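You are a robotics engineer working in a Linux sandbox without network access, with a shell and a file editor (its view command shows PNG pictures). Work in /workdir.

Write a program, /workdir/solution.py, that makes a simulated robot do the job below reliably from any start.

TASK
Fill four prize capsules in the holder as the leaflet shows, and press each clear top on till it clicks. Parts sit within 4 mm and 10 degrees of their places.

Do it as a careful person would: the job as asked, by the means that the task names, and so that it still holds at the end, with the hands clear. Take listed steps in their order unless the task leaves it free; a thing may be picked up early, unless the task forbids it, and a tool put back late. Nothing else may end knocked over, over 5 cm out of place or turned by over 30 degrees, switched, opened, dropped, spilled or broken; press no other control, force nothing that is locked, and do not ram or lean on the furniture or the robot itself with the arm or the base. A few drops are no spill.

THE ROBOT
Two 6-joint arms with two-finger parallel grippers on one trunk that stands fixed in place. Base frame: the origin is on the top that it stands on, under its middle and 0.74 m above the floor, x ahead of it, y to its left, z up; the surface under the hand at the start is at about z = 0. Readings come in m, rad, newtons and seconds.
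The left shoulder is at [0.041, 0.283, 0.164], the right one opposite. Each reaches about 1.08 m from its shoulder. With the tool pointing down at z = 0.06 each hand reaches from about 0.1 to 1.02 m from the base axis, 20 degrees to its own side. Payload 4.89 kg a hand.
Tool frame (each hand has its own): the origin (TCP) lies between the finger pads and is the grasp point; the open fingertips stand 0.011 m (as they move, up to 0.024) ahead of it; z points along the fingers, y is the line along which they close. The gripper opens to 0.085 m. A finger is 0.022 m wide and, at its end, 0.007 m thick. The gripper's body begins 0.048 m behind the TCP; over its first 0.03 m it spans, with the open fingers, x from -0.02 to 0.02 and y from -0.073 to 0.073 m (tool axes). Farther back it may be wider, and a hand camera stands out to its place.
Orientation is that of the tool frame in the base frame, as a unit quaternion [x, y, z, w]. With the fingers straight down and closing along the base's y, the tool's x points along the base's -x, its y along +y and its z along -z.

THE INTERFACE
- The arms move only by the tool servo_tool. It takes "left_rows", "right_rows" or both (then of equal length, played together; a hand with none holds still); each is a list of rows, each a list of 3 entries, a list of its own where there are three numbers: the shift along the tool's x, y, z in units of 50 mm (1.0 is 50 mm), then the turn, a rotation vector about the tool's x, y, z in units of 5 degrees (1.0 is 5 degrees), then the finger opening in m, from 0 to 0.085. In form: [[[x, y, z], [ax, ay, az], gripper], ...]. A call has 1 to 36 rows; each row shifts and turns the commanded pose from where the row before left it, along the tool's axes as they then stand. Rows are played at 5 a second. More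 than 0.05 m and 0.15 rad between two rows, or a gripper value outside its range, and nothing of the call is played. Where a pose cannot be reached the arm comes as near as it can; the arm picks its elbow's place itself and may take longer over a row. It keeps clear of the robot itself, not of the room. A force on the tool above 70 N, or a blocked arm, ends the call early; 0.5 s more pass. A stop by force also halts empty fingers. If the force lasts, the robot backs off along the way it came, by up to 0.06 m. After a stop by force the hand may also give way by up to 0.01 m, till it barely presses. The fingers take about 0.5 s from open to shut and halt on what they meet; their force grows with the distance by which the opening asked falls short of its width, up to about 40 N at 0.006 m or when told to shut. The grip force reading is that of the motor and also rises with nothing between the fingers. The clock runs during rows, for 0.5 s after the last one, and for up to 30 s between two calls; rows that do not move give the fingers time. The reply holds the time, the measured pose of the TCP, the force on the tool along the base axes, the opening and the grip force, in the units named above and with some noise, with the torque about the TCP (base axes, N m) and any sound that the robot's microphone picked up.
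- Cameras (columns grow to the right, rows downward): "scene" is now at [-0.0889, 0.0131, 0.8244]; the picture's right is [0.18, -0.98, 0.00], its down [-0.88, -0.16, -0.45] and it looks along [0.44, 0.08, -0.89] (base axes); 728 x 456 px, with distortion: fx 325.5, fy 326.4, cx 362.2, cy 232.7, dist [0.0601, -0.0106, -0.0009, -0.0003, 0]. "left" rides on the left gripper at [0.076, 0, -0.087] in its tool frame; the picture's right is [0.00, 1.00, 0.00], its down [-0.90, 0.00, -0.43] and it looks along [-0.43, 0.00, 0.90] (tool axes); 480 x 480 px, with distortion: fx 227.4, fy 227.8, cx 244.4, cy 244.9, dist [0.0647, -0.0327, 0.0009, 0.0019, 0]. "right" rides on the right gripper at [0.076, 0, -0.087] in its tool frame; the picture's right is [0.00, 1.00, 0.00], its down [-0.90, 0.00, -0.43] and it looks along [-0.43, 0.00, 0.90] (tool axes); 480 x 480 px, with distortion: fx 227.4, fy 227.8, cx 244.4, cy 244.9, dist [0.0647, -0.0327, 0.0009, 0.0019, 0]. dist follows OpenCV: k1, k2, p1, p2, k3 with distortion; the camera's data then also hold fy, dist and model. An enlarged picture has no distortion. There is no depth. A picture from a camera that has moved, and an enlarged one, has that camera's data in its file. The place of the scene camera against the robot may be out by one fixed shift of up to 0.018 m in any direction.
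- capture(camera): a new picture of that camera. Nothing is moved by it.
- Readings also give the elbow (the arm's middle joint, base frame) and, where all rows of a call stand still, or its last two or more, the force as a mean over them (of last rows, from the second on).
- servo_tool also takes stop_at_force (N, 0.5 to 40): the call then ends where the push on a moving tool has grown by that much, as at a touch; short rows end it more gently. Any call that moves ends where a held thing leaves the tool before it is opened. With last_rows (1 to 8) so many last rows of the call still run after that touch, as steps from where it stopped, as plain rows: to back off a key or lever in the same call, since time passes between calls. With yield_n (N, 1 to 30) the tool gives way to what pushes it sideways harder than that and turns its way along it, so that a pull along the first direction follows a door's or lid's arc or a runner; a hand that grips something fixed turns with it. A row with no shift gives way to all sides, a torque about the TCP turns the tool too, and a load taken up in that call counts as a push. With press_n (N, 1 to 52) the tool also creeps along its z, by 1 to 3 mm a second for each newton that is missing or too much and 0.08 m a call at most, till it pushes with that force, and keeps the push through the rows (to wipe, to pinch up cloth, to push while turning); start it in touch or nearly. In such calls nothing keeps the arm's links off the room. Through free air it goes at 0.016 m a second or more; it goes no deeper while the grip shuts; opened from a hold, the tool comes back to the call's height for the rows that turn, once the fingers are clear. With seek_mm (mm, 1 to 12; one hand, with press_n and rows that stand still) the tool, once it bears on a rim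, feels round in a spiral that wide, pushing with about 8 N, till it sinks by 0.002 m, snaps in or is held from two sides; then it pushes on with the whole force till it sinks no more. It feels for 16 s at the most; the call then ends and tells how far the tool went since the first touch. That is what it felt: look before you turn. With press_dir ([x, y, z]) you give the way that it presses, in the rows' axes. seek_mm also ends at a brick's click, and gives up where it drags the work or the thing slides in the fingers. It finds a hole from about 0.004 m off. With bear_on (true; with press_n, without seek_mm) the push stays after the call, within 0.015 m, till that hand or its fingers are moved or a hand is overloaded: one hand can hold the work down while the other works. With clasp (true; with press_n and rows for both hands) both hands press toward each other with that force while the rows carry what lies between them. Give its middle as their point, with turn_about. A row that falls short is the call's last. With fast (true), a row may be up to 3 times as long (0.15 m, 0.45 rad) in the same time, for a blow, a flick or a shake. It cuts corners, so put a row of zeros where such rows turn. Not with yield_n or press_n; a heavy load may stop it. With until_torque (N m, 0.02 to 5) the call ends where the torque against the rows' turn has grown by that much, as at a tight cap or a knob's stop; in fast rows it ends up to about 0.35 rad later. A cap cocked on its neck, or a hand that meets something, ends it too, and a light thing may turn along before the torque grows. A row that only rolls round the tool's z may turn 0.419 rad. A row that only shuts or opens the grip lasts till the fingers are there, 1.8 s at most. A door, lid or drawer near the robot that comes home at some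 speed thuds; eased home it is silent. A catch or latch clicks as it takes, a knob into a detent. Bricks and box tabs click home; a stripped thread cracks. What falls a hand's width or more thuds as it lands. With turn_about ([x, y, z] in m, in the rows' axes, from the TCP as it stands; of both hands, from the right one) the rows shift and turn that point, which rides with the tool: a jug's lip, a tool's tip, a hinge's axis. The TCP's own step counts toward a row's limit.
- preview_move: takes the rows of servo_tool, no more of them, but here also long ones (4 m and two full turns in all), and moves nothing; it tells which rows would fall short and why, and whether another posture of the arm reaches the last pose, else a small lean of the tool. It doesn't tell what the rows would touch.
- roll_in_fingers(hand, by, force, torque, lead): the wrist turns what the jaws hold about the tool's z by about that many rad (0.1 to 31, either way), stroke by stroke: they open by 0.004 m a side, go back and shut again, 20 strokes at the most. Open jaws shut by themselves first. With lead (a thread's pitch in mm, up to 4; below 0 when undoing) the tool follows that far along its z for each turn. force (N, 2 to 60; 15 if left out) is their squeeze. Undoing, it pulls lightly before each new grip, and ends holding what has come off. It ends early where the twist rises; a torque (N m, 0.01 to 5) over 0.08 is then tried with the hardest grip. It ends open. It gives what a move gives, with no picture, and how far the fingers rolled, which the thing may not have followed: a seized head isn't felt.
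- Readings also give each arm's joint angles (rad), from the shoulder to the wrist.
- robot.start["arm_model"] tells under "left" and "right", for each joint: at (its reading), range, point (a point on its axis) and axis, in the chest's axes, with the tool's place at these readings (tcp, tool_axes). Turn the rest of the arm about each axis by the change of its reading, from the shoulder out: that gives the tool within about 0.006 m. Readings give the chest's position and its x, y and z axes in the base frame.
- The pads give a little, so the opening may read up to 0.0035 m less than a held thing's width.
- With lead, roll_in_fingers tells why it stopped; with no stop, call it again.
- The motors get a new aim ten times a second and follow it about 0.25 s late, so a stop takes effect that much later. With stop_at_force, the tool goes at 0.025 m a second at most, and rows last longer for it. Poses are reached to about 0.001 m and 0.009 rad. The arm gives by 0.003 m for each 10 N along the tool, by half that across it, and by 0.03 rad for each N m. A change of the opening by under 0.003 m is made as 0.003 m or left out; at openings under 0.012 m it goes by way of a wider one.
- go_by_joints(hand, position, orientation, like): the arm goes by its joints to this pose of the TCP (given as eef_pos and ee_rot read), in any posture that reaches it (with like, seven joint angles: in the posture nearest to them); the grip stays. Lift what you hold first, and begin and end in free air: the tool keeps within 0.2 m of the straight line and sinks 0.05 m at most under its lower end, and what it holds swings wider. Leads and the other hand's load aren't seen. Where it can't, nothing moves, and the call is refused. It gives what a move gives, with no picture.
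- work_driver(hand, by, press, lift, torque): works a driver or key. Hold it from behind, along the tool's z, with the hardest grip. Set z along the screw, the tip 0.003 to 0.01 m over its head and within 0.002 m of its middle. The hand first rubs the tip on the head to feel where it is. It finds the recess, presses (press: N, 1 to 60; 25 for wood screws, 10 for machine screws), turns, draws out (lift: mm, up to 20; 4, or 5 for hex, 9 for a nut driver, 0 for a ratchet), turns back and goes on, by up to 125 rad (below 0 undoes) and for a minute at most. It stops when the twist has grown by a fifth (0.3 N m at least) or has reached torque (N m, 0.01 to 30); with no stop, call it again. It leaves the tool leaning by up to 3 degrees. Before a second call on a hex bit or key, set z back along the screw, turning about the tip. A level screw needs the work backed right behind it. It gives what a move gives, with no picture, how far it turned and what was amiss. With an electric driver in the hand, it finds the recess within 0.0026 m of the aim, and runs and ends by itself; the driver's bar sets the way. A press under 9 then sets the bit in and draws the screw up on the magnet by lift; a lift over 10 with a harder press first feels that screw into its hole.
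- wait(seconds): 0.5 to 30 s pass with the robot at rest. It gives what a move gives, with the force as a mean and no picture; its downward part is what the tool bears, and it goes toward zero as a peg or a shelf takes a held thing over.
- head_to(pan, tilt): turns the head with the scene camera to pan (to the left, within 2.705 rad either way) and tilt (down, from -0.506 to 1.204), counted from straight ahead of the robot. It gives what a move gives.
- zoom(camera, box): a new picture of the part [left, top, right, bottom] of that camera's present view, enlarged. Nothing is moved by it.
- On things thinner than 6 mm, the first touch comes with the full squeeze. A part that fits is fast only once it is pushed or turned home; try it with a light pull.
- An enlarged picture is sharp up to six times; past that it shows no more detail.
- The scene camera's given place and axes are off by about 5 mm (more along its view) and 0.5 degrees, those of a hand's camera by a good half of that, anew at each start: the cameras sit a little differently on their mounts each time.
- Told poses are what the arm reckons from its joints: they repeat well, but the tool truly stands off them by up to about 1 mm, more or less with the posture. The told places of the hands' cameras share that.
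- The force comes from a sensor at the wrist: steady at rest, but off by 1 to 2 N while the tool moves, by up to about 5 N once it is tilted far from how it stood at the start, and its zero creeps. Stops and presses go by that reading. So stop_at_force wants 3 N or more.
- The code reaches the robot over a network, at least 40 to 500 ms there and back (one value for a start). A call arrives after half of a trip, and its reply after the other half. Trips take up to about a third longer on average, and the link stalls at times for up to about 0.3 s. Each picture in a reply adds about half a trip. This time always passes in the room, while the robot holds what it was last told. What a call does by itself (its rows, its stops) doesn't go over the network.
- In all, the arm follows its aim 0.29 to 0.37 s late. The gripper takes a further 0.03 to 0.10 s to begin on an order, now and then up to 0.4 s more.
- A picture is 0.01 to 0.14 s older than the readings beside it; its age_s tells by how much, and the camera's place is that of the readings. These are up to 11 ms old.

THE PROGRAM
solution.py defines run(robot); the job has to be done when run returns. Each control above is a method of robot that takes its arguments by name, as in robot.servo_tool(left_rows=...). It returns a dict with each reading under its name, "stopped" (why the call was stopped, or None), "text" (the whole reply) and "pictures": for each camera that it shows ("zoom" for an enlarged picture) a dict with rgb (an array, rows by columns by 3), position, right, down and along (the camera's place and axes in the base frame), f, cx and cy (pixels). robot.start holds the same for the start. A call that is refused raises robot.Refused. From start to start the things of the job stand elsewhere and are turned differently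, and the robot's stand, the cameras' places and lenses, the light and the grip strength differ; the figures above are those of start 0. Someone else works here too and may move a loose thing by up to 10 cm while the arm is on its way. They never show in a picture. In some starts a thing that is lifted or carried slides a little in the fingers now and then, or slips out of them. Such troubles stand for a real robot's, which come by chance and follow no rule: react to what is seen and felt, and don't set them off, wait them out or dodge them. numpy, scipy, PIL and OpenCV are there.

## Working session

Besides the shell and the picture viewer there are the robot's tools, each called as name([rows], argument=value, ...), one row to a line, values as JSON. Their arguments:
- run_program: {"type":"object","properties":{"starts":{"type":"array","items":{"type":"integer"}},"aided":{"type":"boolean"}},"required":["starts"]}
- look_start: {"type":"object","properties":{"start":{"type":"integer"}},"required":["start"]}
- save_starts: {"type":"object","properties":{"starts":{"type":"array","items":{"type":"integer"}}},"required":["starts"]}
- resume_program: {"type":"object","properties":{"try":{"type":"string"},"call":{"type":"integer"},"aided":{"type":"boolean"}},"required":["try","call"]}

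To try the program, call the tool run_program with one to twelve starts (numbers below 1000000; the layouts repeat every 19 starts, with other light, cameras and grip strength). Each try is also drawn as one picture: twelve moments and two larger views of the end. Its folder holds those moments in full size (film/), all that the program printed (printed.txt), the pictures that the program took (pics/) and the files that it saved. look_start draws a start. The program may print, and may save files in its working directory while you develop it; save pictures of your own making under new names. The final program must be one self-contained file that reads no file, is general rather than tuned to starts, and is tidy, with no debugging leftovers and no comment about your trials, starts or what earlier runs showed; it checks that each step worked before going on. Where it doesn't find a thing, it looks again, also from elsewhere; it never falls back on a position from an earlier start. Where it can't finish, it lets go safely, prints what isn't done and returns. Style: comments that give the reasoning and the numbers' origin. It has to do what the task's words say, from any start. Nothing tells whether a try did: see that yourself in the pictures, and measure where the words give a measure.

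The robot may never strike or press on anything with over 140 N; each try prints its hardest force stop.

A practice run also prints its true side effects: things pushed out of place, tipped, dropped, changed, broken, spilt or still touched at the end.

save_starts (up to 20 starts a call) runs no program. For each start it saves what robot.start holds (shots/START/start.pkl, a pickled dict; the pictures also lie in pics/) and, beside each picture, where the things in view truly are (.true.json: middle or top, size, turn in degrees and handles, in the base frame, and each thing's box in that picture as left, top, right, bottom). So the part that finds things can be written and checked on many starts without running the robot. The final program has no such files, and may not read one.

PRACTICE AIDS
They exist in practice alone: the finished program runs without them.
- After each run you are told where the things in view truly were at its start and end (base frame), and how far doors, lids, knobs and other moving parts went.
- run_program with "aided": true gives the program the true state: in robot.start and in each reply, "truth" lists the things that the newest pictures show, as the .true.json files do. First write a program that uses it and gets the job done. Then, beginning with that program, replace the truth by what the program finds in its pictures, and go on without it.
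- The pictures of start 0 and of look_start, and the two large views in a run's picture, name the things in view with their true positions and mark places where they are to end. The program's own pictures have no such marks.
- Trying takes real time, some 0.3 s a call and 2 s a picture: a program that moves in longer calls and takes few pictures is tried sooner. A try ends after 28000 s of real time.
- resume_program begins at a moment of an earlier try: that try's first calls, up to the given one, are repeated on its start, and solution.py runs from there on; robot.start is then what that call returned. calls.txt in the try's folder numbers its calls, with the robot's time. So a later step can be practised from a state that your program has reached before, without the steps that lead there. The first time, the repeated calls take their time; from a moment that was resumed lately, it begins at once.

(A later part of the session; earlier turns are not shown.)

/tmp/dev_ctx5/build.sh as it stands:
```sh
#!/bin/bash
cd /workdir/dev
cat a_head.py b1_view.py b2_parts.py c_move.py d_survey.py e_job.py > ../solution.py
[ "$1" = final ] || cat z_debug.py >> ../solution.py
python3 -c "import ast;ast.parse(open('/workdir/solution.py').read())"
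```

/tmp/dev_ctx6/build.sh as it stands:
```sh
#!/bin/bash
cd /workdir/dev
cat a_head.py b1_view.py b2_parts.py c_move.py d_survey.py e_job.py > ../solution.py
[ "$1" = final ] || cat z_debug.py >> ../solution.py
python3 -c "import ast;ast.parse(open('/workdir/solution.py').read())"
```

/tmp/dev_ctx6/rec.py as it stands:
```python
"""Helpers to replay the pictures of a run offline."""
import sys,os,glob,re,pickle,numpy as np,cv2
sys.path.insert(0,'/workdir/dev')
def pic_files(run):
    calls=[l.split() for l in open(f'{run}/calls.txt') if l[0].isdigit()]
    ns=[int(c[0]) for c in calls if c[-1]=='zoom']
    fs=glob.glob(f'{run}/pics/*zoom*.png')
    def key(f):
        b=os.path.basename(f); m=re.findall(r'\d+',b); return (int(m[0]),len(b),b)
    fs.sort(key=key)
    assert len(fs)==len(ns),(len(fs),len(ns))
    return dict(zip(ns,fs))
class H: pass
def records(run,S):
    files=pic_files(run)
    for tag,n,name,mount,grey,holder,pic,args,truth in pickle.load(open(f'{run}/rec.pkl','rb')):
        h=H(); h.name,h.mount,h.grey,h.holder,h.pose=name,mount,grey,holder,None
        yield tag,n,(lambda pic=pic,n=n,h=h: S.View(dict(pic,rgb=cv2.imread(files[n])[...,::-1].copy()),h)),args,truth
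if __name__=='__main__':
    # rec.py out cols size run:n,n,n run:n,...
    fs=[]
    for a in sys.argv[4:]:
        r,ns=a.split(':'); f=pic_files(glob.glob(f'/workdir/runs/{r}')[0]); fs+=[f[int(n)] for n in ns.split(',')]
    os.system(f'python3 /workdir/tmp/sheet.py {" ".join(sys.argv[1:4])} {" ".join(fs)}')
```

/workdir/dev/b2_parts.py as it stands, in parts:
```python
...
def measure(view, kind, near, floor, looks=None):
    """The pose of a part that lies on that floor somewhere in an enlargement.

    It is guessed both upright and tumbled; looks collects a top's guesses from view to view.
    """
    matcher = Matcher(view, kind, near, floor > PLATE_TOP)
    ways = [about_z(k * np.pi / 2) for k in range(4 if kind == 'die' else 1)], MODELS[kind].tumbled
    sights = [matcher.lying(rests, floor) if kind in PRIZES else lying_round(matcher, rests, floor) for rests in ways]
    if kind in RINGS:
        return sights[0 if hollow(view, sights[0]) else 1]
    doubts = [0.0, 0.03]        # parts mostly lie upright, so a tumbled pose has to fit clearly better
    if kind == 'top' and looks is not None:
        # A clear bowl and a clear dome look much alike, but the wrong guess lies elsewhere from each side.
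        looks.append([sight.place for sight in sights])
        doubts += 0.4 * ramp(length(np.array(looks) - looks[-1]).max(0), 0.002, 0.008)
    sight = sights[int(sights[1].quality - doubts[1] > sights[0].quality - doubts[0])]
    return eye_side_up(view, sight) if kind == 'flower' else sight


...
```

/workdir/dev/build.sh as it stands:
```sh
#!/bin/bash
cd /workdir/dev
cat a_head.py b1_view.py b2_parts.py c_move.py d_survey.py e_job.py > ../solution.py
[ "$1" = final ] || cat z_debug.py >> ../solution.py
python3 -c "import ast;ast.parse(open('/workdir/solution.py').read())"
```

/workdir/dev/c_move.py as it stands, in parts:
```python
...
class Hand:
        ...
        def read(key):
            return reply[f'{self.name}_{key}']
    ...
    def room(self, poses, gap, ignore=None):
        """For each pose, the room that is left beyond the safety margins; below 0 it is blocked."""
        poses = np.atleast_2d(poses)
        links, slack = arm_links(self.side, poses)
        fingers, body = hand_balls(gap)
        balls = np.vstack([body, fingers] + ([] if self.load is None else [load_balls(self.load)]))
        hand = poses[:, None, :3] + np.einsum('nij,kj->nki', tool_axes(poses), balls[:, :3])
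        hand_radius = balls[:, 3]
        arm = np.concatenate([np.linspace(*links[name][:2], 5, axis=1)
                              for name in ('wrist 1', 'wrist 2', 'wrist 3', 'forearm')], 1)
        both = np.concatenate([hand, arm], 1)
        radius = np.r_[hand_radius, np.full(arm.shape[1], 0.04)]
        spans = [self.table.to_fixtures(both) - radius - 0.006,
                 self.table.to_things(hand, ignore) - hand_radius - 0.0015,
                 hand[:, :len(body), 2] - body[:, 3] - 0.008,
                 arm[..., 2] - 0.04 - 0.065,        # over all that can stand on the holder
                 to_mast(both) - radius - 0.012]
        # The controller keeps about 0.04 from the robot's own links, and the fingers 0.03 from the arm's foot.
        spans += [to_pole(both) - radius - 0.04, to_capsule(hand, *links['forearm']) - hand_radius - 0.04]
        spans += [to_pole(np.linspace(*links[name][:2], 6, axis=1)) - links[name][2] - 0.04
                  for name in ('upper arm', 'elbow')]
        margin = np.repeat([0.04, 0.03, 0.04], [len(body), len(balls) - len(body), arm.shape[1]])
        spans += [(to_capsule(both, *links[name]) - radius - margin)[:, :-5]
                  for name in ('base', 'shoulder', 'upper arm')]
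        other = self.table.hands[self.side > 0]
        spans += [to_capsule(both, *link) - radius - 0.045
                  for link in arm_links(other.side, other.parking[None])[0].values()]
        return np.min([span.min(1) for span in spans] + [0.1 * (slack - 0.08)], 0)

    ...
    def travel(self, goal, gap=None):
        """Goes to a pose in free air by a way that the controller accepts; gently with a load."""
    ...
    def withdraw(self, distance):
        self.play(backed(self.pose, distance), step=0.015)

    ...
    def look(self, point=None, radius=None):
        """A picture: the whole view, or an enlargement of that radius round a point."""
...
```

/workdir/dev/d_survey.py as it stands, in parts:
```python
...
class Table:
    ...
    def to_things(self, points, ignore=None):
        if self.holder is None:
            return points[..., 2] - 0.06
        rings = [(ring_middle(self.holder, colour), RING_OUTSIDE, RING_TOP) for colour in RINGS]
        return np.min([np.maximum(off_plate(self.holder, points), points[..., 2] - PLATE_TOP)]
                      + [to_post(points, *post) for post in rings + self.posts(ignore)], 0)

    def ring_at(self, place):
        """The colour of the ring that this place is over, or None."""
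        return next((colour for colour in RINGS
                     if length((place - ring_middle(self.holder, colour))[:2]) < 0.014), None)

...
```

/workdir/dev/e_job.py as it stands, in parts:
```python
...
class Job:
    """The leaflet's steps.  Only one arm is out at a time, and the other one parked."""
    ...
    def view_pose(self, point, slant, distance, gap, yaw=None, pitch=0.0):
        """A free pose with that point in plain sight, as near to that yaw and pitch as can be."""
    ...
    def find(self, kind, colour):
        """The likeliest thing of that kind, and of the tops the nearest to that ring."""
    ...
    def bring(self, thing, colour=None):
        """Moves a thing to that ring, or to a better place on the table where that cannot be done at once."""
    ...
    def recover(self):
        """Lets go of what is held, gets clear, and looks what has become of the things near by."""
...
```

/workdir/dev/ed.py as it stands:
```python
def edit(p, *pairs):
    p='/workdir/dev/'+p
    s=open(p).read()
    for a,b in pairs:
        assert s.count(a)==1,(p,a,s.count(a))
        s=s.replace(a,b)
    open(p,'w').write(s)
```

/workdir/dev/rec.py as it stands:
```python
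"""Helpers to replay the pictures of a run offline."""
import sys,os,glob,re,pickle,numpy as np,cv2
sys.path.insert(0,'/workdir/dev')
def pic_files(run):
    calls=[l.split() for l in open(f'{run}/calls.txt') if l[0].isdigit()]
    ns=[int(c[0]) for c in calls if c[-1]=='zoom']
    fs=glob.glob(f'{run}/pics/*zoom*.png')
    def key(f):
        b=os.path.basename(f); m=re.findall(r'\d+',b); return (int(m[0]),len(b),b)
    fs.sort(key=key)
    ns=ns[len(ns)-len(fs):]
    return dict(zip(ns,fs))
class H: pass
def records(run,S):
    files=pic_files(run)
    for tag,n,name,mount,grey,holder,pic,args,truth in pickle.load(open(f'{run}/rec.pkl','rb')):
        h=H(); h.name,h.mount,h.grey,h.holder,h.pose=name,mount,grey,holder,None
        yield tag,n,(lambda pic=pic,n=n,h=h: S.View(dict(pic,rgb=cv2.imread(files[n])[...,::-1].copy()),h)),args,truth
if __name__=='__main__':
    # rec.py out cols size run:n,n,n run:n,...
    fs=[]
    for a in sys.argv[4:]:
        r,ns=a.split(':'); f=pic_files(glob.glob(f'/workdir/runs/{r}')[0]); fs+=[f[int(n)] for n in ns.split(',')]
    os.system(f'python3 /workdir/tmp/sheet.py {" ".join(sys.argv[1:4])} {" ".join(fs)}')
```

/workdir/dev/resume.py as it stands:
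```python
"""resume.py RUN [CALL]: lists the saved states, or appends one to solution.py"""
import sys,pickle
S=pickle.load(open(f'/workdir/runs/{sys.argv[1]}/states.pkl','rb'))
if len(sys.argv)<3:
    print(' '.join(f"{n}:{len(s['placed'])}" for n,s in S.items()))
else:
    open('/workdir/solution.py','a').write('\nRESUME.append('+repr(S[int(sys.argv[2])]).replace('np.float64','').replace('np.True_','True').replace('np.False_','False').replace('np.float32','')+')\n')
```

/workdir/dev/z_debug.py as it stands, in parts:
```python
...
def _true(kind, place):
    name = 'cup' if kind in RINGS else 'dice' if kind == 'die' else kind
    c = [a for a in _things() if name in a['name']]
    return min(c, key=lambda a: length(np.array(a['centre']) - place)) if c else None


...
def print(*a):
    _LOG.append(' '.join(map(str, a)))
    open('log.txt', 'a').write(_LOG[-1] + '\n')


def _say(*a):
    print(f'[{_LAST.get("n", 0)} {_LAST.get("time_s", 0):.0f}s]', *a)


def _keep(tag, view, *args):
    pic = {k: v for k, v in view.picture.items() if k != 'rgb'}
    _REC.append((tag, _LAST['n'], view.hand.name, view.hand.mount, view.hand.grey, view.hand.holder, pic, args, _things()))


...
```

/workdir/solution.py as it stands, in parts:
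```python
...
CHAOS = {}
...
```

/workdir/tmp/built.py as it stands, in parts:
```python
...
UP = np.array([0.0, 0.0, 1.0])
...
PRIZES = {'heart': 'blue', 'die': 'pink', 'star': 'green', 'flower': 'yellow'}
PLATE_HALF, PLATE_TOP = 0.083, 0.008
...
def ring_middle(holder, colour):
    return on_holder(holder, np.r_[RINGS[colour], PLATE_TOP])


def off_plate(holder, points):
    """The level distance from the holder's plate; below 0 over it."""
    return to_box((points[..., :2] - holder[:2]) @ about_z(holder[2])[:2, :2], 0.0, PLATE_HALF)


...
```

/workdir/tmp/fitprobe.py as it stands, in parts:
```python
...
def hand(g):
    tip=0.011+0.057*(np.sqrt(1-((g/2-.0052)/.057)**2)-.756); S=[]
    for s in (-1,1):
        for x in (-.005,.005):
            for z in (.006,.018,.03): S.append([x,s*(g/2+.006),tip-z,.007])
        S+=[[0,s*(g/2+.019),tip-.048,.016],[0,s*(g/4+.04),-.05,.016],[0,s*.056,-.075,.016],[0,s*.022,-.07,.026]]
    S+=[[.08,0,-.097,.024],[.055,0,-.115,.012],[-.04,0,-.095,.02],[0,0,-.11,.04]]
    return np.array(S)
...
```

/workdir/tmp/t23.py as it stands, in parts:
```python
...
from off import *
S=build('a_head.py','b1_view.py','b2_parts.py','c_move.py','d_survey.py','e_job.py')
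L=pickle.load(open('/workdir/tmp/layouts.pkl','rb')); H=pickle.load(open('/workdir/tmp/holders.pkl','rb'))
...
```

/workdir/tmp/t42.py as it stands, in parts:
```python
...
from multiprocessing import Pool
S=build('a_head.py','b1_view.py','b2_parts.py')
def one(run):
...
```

```bash
cd /workdir/dev; PYTHONPATH=. python3 - <<'EOF'
from ed import edit
edit('b2_parts.py', ('''    doubts = [0.0, 0.03]        # parts mostly lie upright, so a tumbled pose has to fit clearly better
''', '''    # Parts mostly lie upright.  Where little shows of their walls, a tumbled pose has to fit clearly better.
    doubts = [0.0, 0.03 if kind == 'top' or floor > PLATE_TOP else 0.0]
'''))
EOF
cd ..; python3 - <<'EOF'
import glob,re
for f in sorted(glob.glob('/workdir/runs/0[3-6]*/log.txt')):
    L=open(f).read().splitlines()
    for i,l in enumerate(L):
        if 'slipped' in l and not any('CHAOS' in x for x in L[max(0,i-4):i]):
            p=next((x for x in L[i::-1] if '] pick' in x),'')
            r=next((x for x in L[i:] if 'RECOVER' in x),'')
            m=re.match(r'\[(\d+) (\d+)s\] pick (\w+) \w+ \[(.*?), (.*?),',p); k=re.match(r'\[(\d+) (\d+)s\] RECOVER \[(.*?), (.*?), (.*?),.*?\] (.{0,18})',r)
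            if m and k:
                npick=sum('] pick' in x for x in L[:i])
                print(f[14:26],m.group(3),'pick#',npick,'calls',int(k.group(1))-int(m.group(1)),'dist %.2f'%(((float(m.group(4))-float(k.group(3)))**2+(float(m.group(5))-float(k.group(4)))**2)**.5),k.group(3),k.group(4),k.group(5),k.group(6))
EOF
```

```text
048_start102 green pick# 1 calls 8 dist 0.06 0.3 0.238 0.072 stopped in row 5 (
048_start104 star pick# 9 calls 8 dist 0.20 0.348 0.075 0.081 stopped in row 9 (
048_start104 star pick# 10 calls 8 dist 0.02 0.338 0.079 0.07 stopped in row 12 
048_start107 star pick# 8 calls 7 dist 0.00 0.14 -0.123 0.077 stopped in row 7 (
048_start110 pink pick# 5 calls 11 dist 0.22 0.198 -0.009 0.052 stopped in row 7 (
048_start110 star pick# 9 calls 8 dist 0.15 0.362 -0.256 0.08 stopped in row 12 
049_start103 top pick# 2 calls 8 dist 0.09 0.239 -0.177 0.064 stopped in row 5 (
049_start103 top pick# 4 calls 8 dist 0.10 0.229 -0.174 0.065 stopped in row 5 (
050_start112 pink pick# 5 calls 5 dist 0.00 0.148 0.216 0.074 stopped in row 6 (
050_start112 die pick# 10 calls 8 dist 0.12 0.302 0.249 0.081 stopped in row 9 (
055_start113 die pick# 6 calls 8 dist 0.13 0.226 0.259 0.07 stopped in row 6 (
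055_start121 flower pick# 11 calls 8 dist 0.04 0.181 0.025 0.078 stopped in row 6 (
055_start124 heart pick# 5 calls 8 dist 0.03 0.314 -0.241 0.077 stopped in row 5 (
055_start124 heart pick# 6 calls 8 dist 0.10 0.298 -0.231 0.079 stopped in row 8 (
055_start124 die pick# 8 calls 8 dist 0.14 0.232 0.056 0.084 stopped in row 12 
055_start124 die pick# 11 calls 10 dist 0.03 0.305 0.114 0.052 stopped in row 4 (
055_start124 flower pick# 16 calls 5 dist 0.00 0.227 0.187 0.077 stopped in row 6 (
055_start125 yellow pick# 2 calls 8 dist 0.13 0.356 0.267 0.073 stopped in row 7 (
055_start126 green pick# 1 calls 15 dist 0.10 0.332 -0.043 0.051 stopped in row 8 (
055_start128 blue pick# 4 calls 8 dist 0.21 0.249 -0.042 0.074 stopped in row 12 
056_start111 star pick# 13 calls 5 dist 0.00 0.304 -0.311 0.077 stopped in row 6 (
056_start130 blue pick# 9 calls 7 dist 0.00 0.414 0.063 0.074 stopped in row 6 (
060_start134 blue pick# 3 calls 8 dist 0.32 0.248 -0.093 0.075 stopped in row 16 
060_start134 flower pick# 14 calls 8 dist 0.15 0.308 0.039 0.083 stopped in row 21 
061_start138 heart pick# 8 calls 8 dist 0.14 0.286 -0.065 0.082 stopped in row 18 
061_start138 heart pick# 18 calls 5 dist 0.00 0.384 -0.116 0.069 stopped in row 6 (
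061_start146 heart pick# 7 calls 10 dist 0.11 0.384 -0.134 0.078 stopped in row 7 (
061_start148 heart pick# 7 calls 8 dist 0.06 0.298 -0.207 0.078 stopped in row 4 (
061_start148 top pick# 16 calls 5 dist 0.00 0.341 0.094 0.065 stopped in row 6 (
```

```bash
cd /workdir; awk '/\[227 /,/\[470 /' runs/060_start132/log.txt | grep -v "cup blue True" | cut -c1-150 | head -64; grep -n "70\|force" runs/060_start132/log.txt | grep servo | grep -v "stop_at_force': 15} *\[" | cut -c1-220 | head
```

```text
[227 431s]  lie heart l [0.254, 0.006, 0.016] q 0.16 err [2.1, 0.4, -7.0] yaw 167 tilt 0/90
[227 431s]  lie heart l [0.251, 0.006, 0.02] q 0.19 err [-1.0, -0.4, -3.0] yaw -146 tilt 0/90
[230 434s]  lie heart l [0.245, -0.006, 0.015] q 0.61 err [-6.9, -12.3, -7.4] yaw -22 tilt 90/90
[230 434s]  lie heart l [0.245, -0.001, 0.019] q 0.90 err [-6.6, -6.7, -3.0] yaw -162 tilt 0/90
[233 438s]  lie heart l [0.252, 0.008, 0.019] q 0.17 err [-0.0, 1.9, -3.0] yaw -170 tilt 0/90
Trying again: the heart is not where it was seen.
[233 438s] RECOVER [0.224, -0.022, 0.079, -2.269, 0.0] 
[236 441s] note 1 top(0.27,-0.35)1.0 top(0.15,-0.21)1.0 star(0.36,-0.31)0.9 die(0.10,0.32)0.9 flower(0.29,0.35)0.7 top(0.41,-0.10)1.1 top(0.23,-0.07)1
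[262 476s] note 8 top(0.23,-0.07)1.0 top(0.15,-0.21)1.0 top(0.28,-0.35)1.0 top(0.41,-0.11)1.0 star(0.36,-0.31)0.9 die(0.10,0.32)0.9 flower(0.29,0.35)0
[262 476s] rummage heart
[265 486s]  lie heart r [0.253, 0.008, 0.015] q 0.49 err [0.7, 1.6, -7.4] yaw 23 tilt 90/90
[265 486s]  lie heart r [0.247, 0.01, 0.019] q 0.60 err [-4.9, 3.7, -3.4] yaw 17 tilt 90/90
[268 488s]  lie heart r [0.248, 0.009, 0.019] q 0.63 err [-4.2, 3.5, -3.4] yaw 11 tilt 90/90
[268 488s]  nudge [1.7, 6.5] 0
[279 505s]  lie heart r [0.247, 0.008, 0.019] q 0.64 err [-4.8, 4.3, -3.4] yaw 11 tilt 90/90
[279 505s]  nudge [1.0, 5.3] 0
[289 519s]  lie heart r [0.245, 0.006, 0.019] q 0.63 err [-4.9, 2.9, -3.4] yaw 15 tilt 90/90
[289 519s] TOPPLE heart [0.29, 0.96, 0.0]
[296 535s]   servo {'stop_at_force': 15}  [0.2502, 0.0235, 0.0544] [-0.1, -2.4, 0.2]
[300 540s]  lie heart r [0.248, 0.003, 0.019] q 0.49 err [-1.5, -1.1, -3.0] yaw -0 tilt 0/90
[300 540s]  nudge [-0.0, -5.6] -57
[305 548s] TOPPLE heart [0.63, 0.78, -0.0]
[310 557s]   servo {'stop_at_force': 15}  [0.2642, 0.0165, 0.0545] [-0.1, -2.6, 0.2]
[314 562s]  lie heart r [0.244, 0.013, 0.019] q 0.61 err [-5.4, 0.7, -3.4] yaw 17 tilt 90/90
[314 562s]  nudge [-6.5, 10.0] 0
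[324 576s]  lie heart r [0.246, 0.009, 0.019] q 0.59 err [-5.3, 0.4, -3.4] yaw 10 tilt 90/90
[324 576s] TOPPLE heart [-0.15, 0.99, 0.0]
[329 587s]   servo {'stop_at_force': 15}  [0.2434, 0.0268, 0.0542] [0.2, -1.8, 2.0]
[333 591s]  lie heart r [0.246, 0.007, 0.019] q 0.40 err [-1.7, -2.8, -3.0] yaw -17 tilt 0/90
Trying again: the heart is not where it was seen.
[333 591s] RECOVER [0.242, 0.046, 0.079, 1.745, 0.0] 
[336 594s] note 1 top(0.15,-0.21)1.0 top(0.28,-0.35)1.0 top(0.41,-0.11)1.0 star(0.36,-0.31)0.9 die(0.10,0.32)0.9 flower(0.29,0.35)0.7 top(0.23,-0.07)1
[362 629s] note 8 top(0.27,-0.35)1.0 top(0.41,-0.10)1.0 top(0.23,-0.07)1.0 star(0.36,-0.31)0.9 top(0.15,-0.21)0.9 die(0.10,0.32)0.9 flower(0.29,0.35)0
[362 629s] rummage heart
[365 638s]  lie heart l [0.245, 0.009, 0.016] q 0.49 err [-3.2, -0.7, -7.0] yaw -92 tilt 0/90
[365 638s]  lie heart l [0.242, 0.009, 0.019] q 0.61 err [-6.3, -0.9, -3.4] yaw 0 tilt 90/90
[405 696s] note 12 heart(0.24,0.01)1.0 top(0.23,-0.07)1.1 top(0.41,-0.11)1.0 star(0.36,-0.31)1.0 top(0.15,-0.21)1.0 top(0.28,-0.36)0.9 die(0.10,0.32)0
[405 696s] rummage heart
[408 708s]  lie heart r [0.246, 0.01, 0.016] q 0.40 err [-1.9, -0.3, -7.0] yaw -25 tilt 0/90
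[408 708s]  lie heart r [0.245, 0.008, 0.019] q 0.47 err [-2.9, -1.7, -3.0] yaw -34 tilt 0/90
[411 711s]  lie heart r [0.277, 0.084, 0.016] q 0.05 err [29.0, 73.7, -7.0] yaw -38 tilt 0/90
[411 711s]  lie heart r [0.274, 0.084, 0.019] q 0.06 err [26.0, 73.7, -3.0] yaw -39 tilt 0/90
[414 714s]  lie heart r [0.371, -0.073, 0.015] q 0.00 err [123.1, -82.6, -7.0] yaw 0 tilt 0/90
[414 714s]  lie heart r [0.379, -0.076, 0.019] q 0.00 err [131.3, -85.7, -3.0] yaw -30 tilt 0/90
[417 717s]  lie heart r [0.253, 0.089, 0.016] q 0.00 err [5.0, 79.4, -7.0] yaw 19 tilt 0/90
[417 717s]  lie heart r [0.257, 0.091, 0.019] q 0.00 err [9.0, 81.1, -3.0] yaw 89 tilt 0/90
[420 720s]  lie heart r [0.243, 0.009, 0.019] q 0.56 err [-4.7, -1.3, -3.4] yaw 24 tilt 90/90
[420 720s]  nudge [-2.6, -5.2] 0
[431 736s]  lie heart r [0.246, 0.012, 0.019] q 0.50 err [-3.0, -1.0, -3.0] yaw -39 tilt 0/90
[431 736s]  nudge [-2.5, 3.5] -52
[436 744s] TOPPLE heart [0.43, -0.9, -0.0]
[441 754s]   servo {'stop_at_force': 15}  [0.2507, -0.0047, 0.0553] [-0.2, -0.4, -0.9]
[445 759s]  lie heart r [0.248, 0.013, 0.019] q 0.22 err [-2.0, -0.7, -3.0] yaw 64 tilt 0/90
Trying again: the heart is not where it was seen.
[445 759s] RECOVER [0.229, 0.043, 0.078, 2.094, 0.0] 
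[448 762s] note 1 top(0.41,-0.11)1.0 star(0.36,-0.31)1.0 top(0.15,-0.21)1.0 top(0.28,-0.36)0.9 die(0.10,0.32)0.9 flower(0.29,0.35)0.8 top(0.23,-0.07)1
[474 798s] note 8 top(0.41,-0.10)1.0 top(0.28,-0.35)1.0 top(0.23,-0.07)1.0 top(0.15,-0.21)1.0 star(0.36,-0.31)0.9 die(0.10,0.32)0.9 flower(0.29,0.35)0
[474 798s] rummage heart
[477 806s]  lie heart l [0.247, 0.012, 0.016] q 0.49 err [-2.7, -2.0, -7.0] yaw -80 tilt 0/90
[477 806s]  lie heart l [0.243, 0.013, 0.019] q 0.62 err [-6.7, -1.0, -3.4] yaw -2 tilt 90/90
[517 865s] note 12 heart(0.24,0.01)1.0 top(0.23,-0.07)1.0 top(0.15,-0.21)1.0 star(0.36,-0.31)1.0 top(0.28,-0.35)1.0 top(0.41,-0.11)1.0 die(0.10,0.32)0
[517 865s] rummage heart
[520 878s]  lie heart r [0.247, 0.017, 0.015] q 0.38 err [-3.2, 3.0, -7.0] yaw -33 tilt 0/90
[520 878s]  lie heart r [0.247, 0.013, 0.019] q 0.46 err [-3.4, -1.2, -3.0] yaw -43 tilt 0/90
```

```bash
cd /workdir; grep -n "servo" runs/060_start132/log.txt | grep -v "{'stop_at_force': 15}  \[" | cut -c1-220 | head; grep -c TOPPLE runs/060_start132/log.txt; grep -n "force" runs/060_start132/printed.txt runs/060_start132/calls.txt | grep -v "stop_at_force" | head -5; head -5 runs/060_start132/calls.txt
```

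```text
33:[157 296s]   servo {} chaos [0.2519, 0.0133, 0.0823] [0.1, -2.6, 0.4]
61:[221 425s]   servo {} chaos [0.2531, 0.0118, 0.0825] [-0.6, 0.9, -0.6]
19
1 3.4 s servo_tool
2 7.6 s servo_tool
3 7.9 s preview_move
4 10.5 s servo_tool
5 10.9 s capture
```

```bash
cd /workdir; cat > dev/x_tops.py <<'EOF'

def work(self):
    for kind, colour in reversed(PRIZES.items()):
        for _ in range(3):
            try:
                top = self.find('top', colour)
                self.bring(top, colour)
                if any(self.table.ring_at(t.place) == colour for t in self.table.loose):
                    break
            except Trouble as t:
                print('T', t)
                if 'slipped' not in str(t):
                    self.recover(); continue
                self.hand.load = None
                self.hand.withdraw(0.03)
                middle = ring_middle(self.hand.holder, colour)
                for turn in (0, 1.5, -1.5):
                    with contextlib.suppress(Trouble):
                        self.hand.travel(self.view_pose(middle + 0.012 * UP, 0.25, 0.15, 0.064, self.hand.pose[3] + turn), gap=0.064)
                        view = self.hand.look(middle + 0.012 * UP, 0.06)
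                        _keep('top', view, 'top', middle, PLATE_TOP)
                        t = _true('top', middle)
                        _say('SAMPLE', colour, np.round((np.array(t['centre']) - middle) * 1e3).tolist(), t['tilt'], t['foot_top_z'])
                break
        self.table.loose = [t for t in self.table.loose if off_plate(self.table.holder, t.place) > 0]
        self.table.built[colour] = 0.06
Job.work = work
EOF
python3 dev/resume.py 061_start145 | tr ' ' '\n' | grep ":8" | tr '\n' ' '; python3 dev/resume.py 061_start143 | tr ' ' '\n' | grep ":8" | tr '\n' ' '; python3 dev/resume.py 061_start139 | tr ' ' '\n' | grep ":8" | tr '\n' ' '
```

```text
310:8 328:8 323:8 347:8 352:8 378:8 
```

```bash
cd /workdir; dev/build.sh; cat >> solution.py <<'EOF'
CHAOS.update(top=1.0, most=9, within=(0.0,0.045), seed=2, cap=1100)
_undone = Job.undone
Job.undone = lambda self: [s for s in _undone(self) if s[0] != self.close_capsule]
_work0 = Job.work
EOF
sed 's/^def work(self):/def work(self):\n    _work0(self)/' dev/x_tops.py >> solution.py
```

```text
(no output)
```

run_program(starts=[150,151,152,153], aided=true)

```text
start 150: the program ran to its end; ended at 882 s after 532 calls; force stops 0; side effects: none; picture: runs/063_start150/film.png
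truly, at the start (base frame, m): capsule cup middle [0.149, 0.22, 0.014], turned -150.0 degrees; dice prize middle [0.407, 0.319, 0.009], turned 14.0 degrees; capsule cup middle [0.285, 0.215, 0.014], turned 95.0 degrees; heart prize middle [0.215, -0.036, 0.008], turned -130.0 degrees; capsule cup middle [0.369, 0.22, 0.014], turned 156.0 degrees; flower prize middle [0.422, 0.125, 0.008], turned -23.0 degrees; capsule cup middle [0.194, 0.334, 0.014], turned 45.0 degrees; star prize middle [0.389, -0.063, 0.008], turned 77.0 degrees; capsule top middle [0.092, -0.019, 0.014], turned -21.0 degrees; capsule top middle [0.114, -0.131, 0.014], turned 37.0 degrees; capsule top middle [0.321, -0.021, 0.014], turned 179.0 degrees; capsule top middle [0.404, -0.164, 0.014], turned -154.0 degrees; leaflet middle [0.582, 0.084, 0.133], turned -90.0 degrees; twine reel middle [0.62, 0.58, 0.03], turned 180.0 degrees; twine reel middle [0.61, 0.69, 0.03], turned -140.0 degrees
truly, at the end (base frame, m): capsule cup middle [0.249, 0.141, 0.022], turned -151.0 degrees; dice prize middle [0.249, 0.142, 0.021], turned -90.0 degrees; capsule cup middle [0.249, 0.057, 0.022], turned 90.0 degrees; heart prize middle [0.248, 0.057, 0.02], turned -95.0 degrees; capsule cup middle [0.332, 0.142, 0.022], turned -147.0 degrees; flower prize middle [0.334, 0.144, 0.02], turned -45.0 degrees; capsule cup middle [0.332, 0.057, 0.022], turned 34.0 degrees; star prize middle [0.332, 0.058, 0.02], turned -90.0 degrees; capsule top middle [0.2, 0.144, 0.027], turned -25.0 degrees; capsule top middle [0.225, 0.047, 0.036], turned 96.0 degrees; capsule top middle [0.425, 0.062, 0.014], turned -133.0 degrees; capsule top middle [0.404, -0.164, 0.014], turned -154.0 degrees; case cover middle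 [0.392, 0.788, 0.058], turned -90.0 degrees; large flower middle [0.19, -0.89, 0.018], turned -39.0 degrees; twine reel middle [0.62, 0.58, 0.03], turned 180.0 degrees; twine reel middle [0.61, 0.69, 0.03], turned -140.0 degrees

start 151: the program ran to its end; ended at 534 s after 335 calls; force stops 0; side effects: none; picture: runs/063_start151/film.png
truly, at the start (base frame, m): capsule cup middle [0.144, 0.022, 0.014], turned -95.0 degrees; capsule cup middle [0.361, 0.165, 0.014], turned 156.0 degrees; heart prize middle [0.119, -0.076, 0.008], turned -27.0 degrees; capsule cup middle [0.423, 0.059, 0.014], turned -163.0 degrees; flower prize middle [0.293, 0.351, 0.008], turned -129.0 degrees; capsule cup middle [0.46, 0.361, 0.014], turned -99.0 degrees; star prize middle [0.357, -0.303, 0.008], turned 60.0 degrees; capsule top middle [0.274, -0.355, 0.014], turned 43.0 degrees; capsule top middle [0.151, -0.215, 0.014], turned -135.0 degrees; capsule top middle [0.405, -0.107, 0.014], turned -137.0 degrees; capsule top middle [0.226, -0.069, 0.014], turned 16.0 degrees; leaflet middle [0.581, 0.053, 0.133], turned -91.0 degrees; twine reel middle [0.62, 0.53, 0.03], turned 180.0 degrees; twine reel middle [0.62, -0.43, 0.03], turned -100.0 degrees
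truly, at the end (base frame, m):

start 152: the program ran to its end; ended at 527 s after 346 calls; force stops 0; side effects: none; picture: runs/063_start152/film.png
truly, at the start (base frame, m): capsule cup middle [0.014, 0.16, 0.014], turned 38.0 degrees; dice prize middle [0.258, 0.254, 0.009], turned 103.0 degrees; capsule cup middle [0.251, 0.148, 0.014], turned -159.0 degrees; heart prize middle [0.346, -0.197, 0.008], turned 144.0 degrees; capsule cup middle [0.326, 0.294, 0.014], turned -175.0 degrees; flower prize middle [0.159, 0.264, 0.008], turned 149.0 degrees; capsule cup middle [0.368, 0.214, 0.014], turned -165.0 degrees; star prize middle [0.296, -0.173, 0.008], turned 168.0 degrees; capsule top middle [0.363, 0.094, 0.014], turned 176.0 degrees; capsule top middle [0.149, -0.266, 0.014], turned -32.0 degrees; capsule top middle [0.216, -0.165, 0.014], turned 127.0 degrees; capsule top middle [0.285, -0.274, 0.014], turned 176.0 degrees; leaflet middle [0.525, 0.01, 0.133], turned -91.0 degrees; twine reel middle [0.57, -0.48, 0.03], turned -100.0 degrees; twine reel middle [0.57, 0.48, 0.03], turned 180.0 degrees
truly, at the end (base frame, m):

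start 153: the program ran to its end; ended at 626 s after 398 calls; force stops 0; side effects: none; picture: runs/063_start153/film.png
truly, at the start (base frame, m): capsule cup middle [0.408, 0.008, 0.014], turned 20.0 degrees; dice prize middle [0.251, 0.13, 0.009], turned 166.0 degrees; capsule cup middle [0.292, 0.227, 0.014], turned -166.0 degrees; heart prize middle [0.237, -0.171, 0.008], turned -74.0 degrees; capsule cup middle [0.398, -0.123, 0.014], turned -33.0 degrees; flower prize middle [0.168, -0.006, 0.008], turned 58.0 degrees; capsule cup middle [0.267, 0.071, 0.014], turned -169.0 degrees; star prize middle [0.305, -0.227, 0.008], turned -124.0 degrees; capsule top middle [0.148, 0.089, 0.014], turned 81.0 degrees; capsule top middle [0.07, -0.166, 0.014], turned 121.0 degrees; capsule top middle [0.24, -0.26, 0.014], turned -114.0 degrees; capsule top middle [0.382, -0.293, 0.014], turned 42.0 degrees; twine reel middle [0.62, -0.53, 0.03], turned -100.0 degrees; leaflet middle [0.584, -0.082, 0.133], turned -92.0 degrees; twine reel middle [0.62, 0.43, 0.03], turned -180.0 degrees
truly, at the end (base frame, m): capsule cup middle [0.248, -0.008, 0.022], turned 17.0 degrees; dice prize middle [0.249, -0.008, 0.021], turned -90.0 degrees; capsule cup middle [0.248, -0.092, 0.022], turned -171.0 degrees; heart prize middle [0.244, -0.092, 0.02], turned -96.0 degrees; capsule cup middle [0.332, -0.008, 0.022], turned -33.0 degrees; flower prize middle [0.334, -0.008, 0.02], turned -90.0 degrees; capsule cup middle [0.332, -0.092, 0.022], turned -170.0 degrees; star prize middle [0.334, -0.092, 0.02], turned -91.0 degrees; capsule top middle [0.36, 0.075, 0.014], turned 13.0 degrees; capsule top middle [0.237, -0.029, 0.036], turned 126.0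 degrees; capsule top middle [0.333, -0.092, 0.045], turned -118.0 degrees; capsule top middle [0.284, -0.167, 0.014], turned -139.0 degrees; case cover middle [0.392, 0.638, 0.058], turned -90.0 degrees; twine reel middle [0.61, 0.54, 0.03], turned -140.0 degrees; twine reel middle [0.62, -0.53, 0.03], turned -100.0 degrees
```

```bash
cd /workdir; grep -H "SAMPLE\|CHAOS\|^T " runs/063_*/log.txt | cut -c15-130 | awk '!s[$4$5$6$7]++'; python3 tmp/s1.py 063 | grep -v CHAOS | cut -c1-170
```

```text
150/log.txt:[324 508s] CHAOS top [0.044 0.041]
150/log.txt:T the left hand cannot get to [ 0.33  0.14  0.07 -1.92  0.  ]
150/log.txt:T there is no room to set the top down
150/log.txt:[441 723s] CHAOS top [ 0.043 -0.041]
150/log.txt:T the top slipped out of the fingers
150/log.txt:[446 732s] SAMPLE green [92.0, 5.0, 6.0] 180 [0.0, 0.027]
150/log.txt:[492 806s] CHAOS top [-0.041  0.042]
150/log.txt:[497 814s] SAMPLE pink [-49.0, 3.0, 19.0] 45 [-0.003, 0.058]
150/log.txt:[517 854s] CHAOS top [-0.042 -0.041]
150/log.txt:[522 863s] SAMPLE blue [-24.0, -11.0, 28.0] 47 [0.002, 0.07]
151/log.txt:[329 523s] CHAOS top [0.043 0.042]
151/log.txt:    _say('SAMPLE', colour, np.round((np.array(t['centre']) - middle) * 1e3).tolist(), t['tilt'], t['foot
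152/log.txt:[340 521s] CHAOS top [0.042 0.042]
153/log.txt:[307 483s] SAMPLE yellow [28.0, 84.0, 6.0] 180 [0.0, 0.027]
153/log.txt:[340 534s] CHAOS top [ 0.042 -0.043]
153/log.txt:[345 543s] SAMPLE green [1.0, 1.0, 37.0] 0 [0.031, 0.058]
153/log.txt:[367 576s] SAMPLE pink [-11.0, -21.0, 28.0] 49 [0.0, 0.071]
153/log.txt:[384 600s] CHAOS top [-0.039 -0.043]
153/log.txt:[389 609s] SAMPLE blue [-11.0, 63.0, 28.0] 49 [0.0, 0.071]
== 063_start150 [531 881s] end h191 s0.5 q.90  2 | d235 s0.6 q.85  1 | s269 s1.0 q.81  1 | f303 s0.7 q.76  1
   325 T the left hand cannot get to [ 0.33  0.14  0.07 -1.92  0.  ]
   349 T there is no room to set the top down
   378 T there is no room to set the top down
   410 T there is no room to set the top down
   442 T the top slipped out of the fingers
   493 T the top slipped out of the fingers
   518 T the top slipped out of the fingers
   0 [0 0s] VERDICT h 1.0 -5, blue:top?, d 1.4 0, pink:top?, s 1.1 0, green:top?, f 2.2 45, yellow:top?, BAD yellow flower 2.2 yaw 45 tilt 0
== 063_start151 [334 533s] end h169 s0.4 q.91  1 | d228 s0.5 q.86  1 | s264 s0.4 q.68  1 | f306 s0.3 q.79  1
   98 Trying again: the blue cup is not where it was seen.
   330 T the top slipped out of the fingers
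   330 Traceback (most recent call last):
   330   File "solution.py", line 2163, in work
   330     self.bring(top, colour)
   330     ~~~~~~~~~~^^^^^^^^^^^^^
   330   File "solution.py", line 1651, in bring
   330     if yaw is None or not self.set_in(colour, yaw, pitch):
   330                           ~~~~~~~~~~~^^^^^^^^^^^^^^^^^^^^
   330   File "solution.py", line 1631, in set_in
   330     hand.travel(raised(pose, CARRY - foot))
   330     ~~~~~~~~~~~^^^^^^^^^^^^^^^^^^^^^^^^^^^^
   330   File "solution.py", line 2042, in _travel_on
   330     return _travel(self, *a, **k)
   330   File "solution.py", line 861, in travel
   330     raise Trouble(f'the {called(self.load.kind)} slipped out of the fingers')
   330 <run_path>.Trouble: the top slipped out of the fingers
   330 
   330 During handling of the above exception, another exception occurred:
   330 
   330 Traceback (most recent call last):
   330   File "solution.py", line 2145, in run
   330     _run(_Robot(robot))
   330     ~~~~^^^^^^^^^^^^^^^
   330   File "solution.py", line 1844, in run
   330     job.work()
   330     ~~~~~~~~^^
   330   File "solution.py", line 2179, in work
   330     _say('SAMPLE', colour, np.round((np.array(t['centre']) - middle) * 1e3).tolist(), t['tilt'], t['foot_top_z'])
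   330                                               ~^^^^^^^^^^
   330 TypeError: 'NoneType' object is not subscriptable
   330 
   0 [0 0s] VERDICT blue:heart?, blue:cup?, blue:top?, pink:dice?, pink:cup?, pink:top?, green:star?, green:cup?, green:top?, yellow:flower?, yellow:cup?, 
== 063_start152 [345 527s] end h162 s0.2 q.86  2 | d209 s0.4 q.86  1 | s246 s1.1 q.83  1 | f308 s0.5 q.81  1
   341 T the top slipped out of the fingers
   341 Traceback (most recent call last):
   341   File "solution.py", line 2163, in work
   341     self.bring(top, colour)
   341     ~~~~~~~~~~^^^^^^^^^^^^^
   341   File "solution.py", line 1651, in bring
   341     if yaw is None or not self.set_in(colour, yaw, pitch):
   341                           ~~~~~~~~~~~^^^^^^^^^^^^^^^^^^^^
   341   File "solution.py", line 1631, in set_in
   341     hand.travel(raised(pose, CARRY - foot))
   341     ~~~~~~~~~~~^^^^^^^^^^^^^^^^^^^^^^^^^^^^
   341   File "solution.py", line 2042, in _travel_on
   341     return _travel(self, *a, **k)
   341   File "solution.py", line 861, in travel
   341     raise Trouble(f'the {called(self.load.kind)} slipped out of the fingers')
   341 <run_path>.Trouble: the top slipped out of the fingers
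   341 
   341 During handling of the above exception, another exception occurred:
   341 
   341 Traceback (most recent call last):
   341   File "solution.py", line 2145, in run
   341     _run(_Robot(robot))
   341     ~~~~^^^^^^^^^^^^^^^
   341   File "solution.py", line 1844, in run
   341     job.work()
   341     ~~~~~~~~^^
   341   File "solution.py", line 2179, in work
   341     _say('SAMPLE', colour, np.round((np.array(t['centre']) - middle) * 1e3).tolist(), t['tilt'], t['foot_top_z'])
   341                                               ~^^^^^^^^^^
   341 TypeError: 'NoneType' object is not subscriptable
   341 
   0 [0 0s] VERDICT blue:heart?, blue:cup?, blue:top?, pink:dice?, pink:cup?, pink:top?, green:star?, green:cup?, green:top?, yellow:flower?, yellow:cup?, 
== 063_start153 [397 625s] end h164 s0.5 q.91  2 | d210 s1.1 q.89  1 | s250 s0.4 q.92  1 | f281 s0.8 q.78  1
   303 T the top slipped out of the fingers
   341 T the top slipped out of the fingers
   363 T the top slipped out of the fingers
   385 T the top slipped out of the fingers
   0 [0 0s] VERDICT h 4.0 -6, blue:top?, d 1.4 0, pink:top?, s 0.9 -1, f 0.9 0, yellow:top?, BAD blue heart 4.0 yaw -6 tilt 0
```

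```bash
cd /workdir; awk '/\[32[0-9] /,/\[441 /' runs/063_start150/log.txt | cut -c1-170 | head -50
```

```text
[322 508s]  held top q 0.92 moved [0.2, 0.8, -0.5] err [0.5, -0.9, -0.0] tilt 1/0 | exp err [-0.4, -0.8, -0.5] tilt 0/0 gap 0.0508 16.8
[324 508s] CHAOS top [0.044 0.041]
[325 514s]   servo {} chaos [0.3346, 0.1403, 0.0688] [6.3, -2.5, 9.4]
T the left hand cannot get to [ 0.33  0.14  0.07 -1.92  0.  ]
[325 514s] RECOVER [0.335, 0.14, 0.069, -1.913, 0.002] chaos
[325 514s]  aside 0.01
[331 522s] note 1 top(0.12,-0.13)1.2 top(0.41,-0.16)1.1 top(0.10,-0.02)0.9 top(0.05,-0.32)0.4 top(0.01,0.35)0.4 top(0.34,0.21)1.4
[334 526s]  lie top l [0.335, 0.208, 0.014] q 0.59 err [-3.6, -9.1, 0.0] tilt 0/180
[337 531s]  lie top l [0.34, 0.216, 0.014] q 0.69 err [0.7, -0.9, 0.0] tilt 180/180
[340 538s]  lie top l [0.339, 0.216, 0.014] q 0.66 err [0.2, -0.7, 0.0] tilt 180/180
[343 543s]  lie top l [0.339, 0.217, 0.013] q 0.50 err [-0.2, 0.4, -0.0] tilt 180/180
[343 543s] pick top left [0.352, 0.222, 0.038, -2.793, -0.75]
[349 555s]  held top q 0.63 moved [0.3, 0.9, 0.5] err [0.5, -1.2, -0.8] tilt 179/179 | exp err [0.3, -0.4, -0.3] tilt 180/179 gap 0.0504 17.1
[349 555s]  aside 1.05
T there is no room to set the top down
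[349 555s] RECOVER [0.351, 0.222, 0.08, -2.793, -0.75] 
[349 555s]  aside 0.75
[354 570s]  put short 1.0 [0.4, -0.4, 0.8] [0.323, 0.247, 0.039, -2.443, 0.75]
[355 573s]   servo {'press_n': 8, 'press_dir': [-0.6848823673416368, -0.0039369095260220754, 0.7286430152330421]}  [0.311, 0.236, 0.0374] [1.3, -0.7, 6.0]
[360 580s] note 1 top(0.12,-0.13)1.2 top(0.41,-0.16)1.1 top(0.10,-0.02)0.9 top(0.05,-0.32)0.4 top(0.01,0.35)0.4 top(0.36,0.27)1.1 top(0.16,0.42)0.4
[363 584s]  lie top l [0.365, 0.276, 0.014] q 0.64 err [0.2, -0.7, 0.0] tilt 180/180
[366 590s]  lie top l [0.366, 0.276, 0.014] q 0.64 err [1.1, -1.4, 0.0] tilt 180/180
[369 596s]  lie top l [0.365, 0.276, 0.014] q 0.63 err [0.2, -0.9, 0.0] tilt 180/180
[372 600s]  lie top l [0.367, 0.277, 0.013] q 0.59 err [1.5, -0.4, -0.0] tilt 180/180
[372 600s] pick top left [0.378, 0.283, 0.038, -2.618, -0.75]
[378 612s]  held top q 0.70 moved [-0.3, 0.9, 2.0] err [0.6, -0.7, -0.7] tilt 178/180 | exp err [1.5, 0.8, 0.6] tilt 180/180 gap 0.0500 17.3
[378 612s]  aside 1.05
T there is no room to set the top down
[378 612s] RECOVER [0.378, 0.284, 0.08, -2.618, -0.75] 
[378 612s]  aside 0.75
[383 625s]  put short 0.8 [0.5, 0.1, 0.6] [0.363, 0.251, 0.041, -2.618, 0.75]
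[384 628s]   servo {'press_n': 8, 'press_dir': [-0.6798327230526041, -0.002933349340696695, 0.7333613462192611]}  [0.349, 0.2421, 0.0392] [0.5, -0.3, 6.6]
[389 635s] note 1 top(0.12,-0.13)1.2 top(0.41,-0.16)1.1 top(0.10,-0.02)0.9 top(0.05,-0.32)0.4 top(0.01,0.35)0.4 top(0.41,0.27)1.1
[392 639s]  lie top l [0.407, 0.275, 0.014] q 0.62 err [0.9, -0.7, 0.0] tilt 180/180
[395 644s]  lie top l [0.407, 0.276, 0.014] q 0.66 err [1.0, -0.5, 0.0] tilt 180/180
[398 649s]  lie top l [0.407, 0.275, 0.014] q 0.63 err [0.5, -0.7, 0.0] tilt 180/180
[401 654s]  lie top l [0.408, 0.276, 0.013] q 0.59 err [1.6, -0.1, -0.0] tilt 180/180
[404 657s]  lie top l [0.408, 0.276, 0.014] q 0.57 err [1.9, 0.1, 0.0] tilt 180/180
[404 657s] pick top left [0.417, 0.287, 0.038, -2.269, -0.75]
[410 668s]  held top q 0.37 moved [-0.0, 0.7, 0.1] err [1.2, 0.5, -0.0] tilt 180/179 | exp err [0.6, 1.0, 0.0] tilt 180/179 gap 0.0508 16.9
[410 668s]  aside 1.05
T there is no room to set the top down
[410 668s] RECOVER [0.417, 0.287, 0.08, -2.269, -0.75] 
[410 668s]  aside 0.75
[415 682s]  put short 2.0 [-0.2, -0.4, 2.0] [0.39, 0.265, 0.04, -2.269, 0.75]
[416 685s]   servo {'press_n': 8, 'press_dir': [-0.6797593082061021, -0.0018460904584325366, 0.7334329382139724]}  [0.3797, 0.2523, 0.0382] [-0.8, -1.5, 7.8]
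[421 692s] note 1 top(0.12,-0.13)1.2 top(0.41,-0.16)1.1 top(0.10,-0.02)0.9 top(0.05,-0.32)0.4 top(0.01,0.35)0.4 top(0.38,0.26)1.1
[424 696s]  lie top l [0.373, 0.257, 0.014] q 0.82 err [0.4, -0.4, 0.0] tilt 0/0
[427 701s]  lie top l [0.374, 0.257, 0.014] q 0.83 err [0.7, -0.2, 0.0] tilt 0/0
[430 708s]  lie top l [0.373, 0.257, 0.014] q 0.83 err [0.4, -0.1, 0.0] tilt 0/0
```

```bash
cd /workdir/dev; cat x_tumble.py; PYTHONPATH=. python3 - <<'EOF'
from ed import edit
edit('c_move.py', ('''                 arm[..., 2] - 0.04 - 0.065,        # over all that can stand on the holder
''', '''                 self.table.to_things(arm) - 0.04 - 0.01,
                 arm[..., 2] - 0.04 - 0.035,        # over any loose part, should one have been moved
'''))
EOF
cd ..; python3 dev/rec.py tmp/a.png 4 390 063_start150:$(grep SAMPLE runs/063_start150/log.txt | tail -6 | sed 's/^\[\([0-9]*\) .*/\1/' | paste -sd,) 063_start153:$(grep SAMPLE runs/063_start153/log.txt | tail -6 | sed 's/^\[\([0-9]*\) .*/\1/' | paste -sd,)
```

```text
# ---- experiment: prizes are let go too high, and the tops are left out
_hang = Job.hanging
Job.hanging = lambda s, h, k, c, y, l: raised(_hang(s, h, k, c, y, l), 0.014)
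_und = Job.undone
Job.undone = lambda s: [a for a in _und(s) if 'top' not in a[2]]
```

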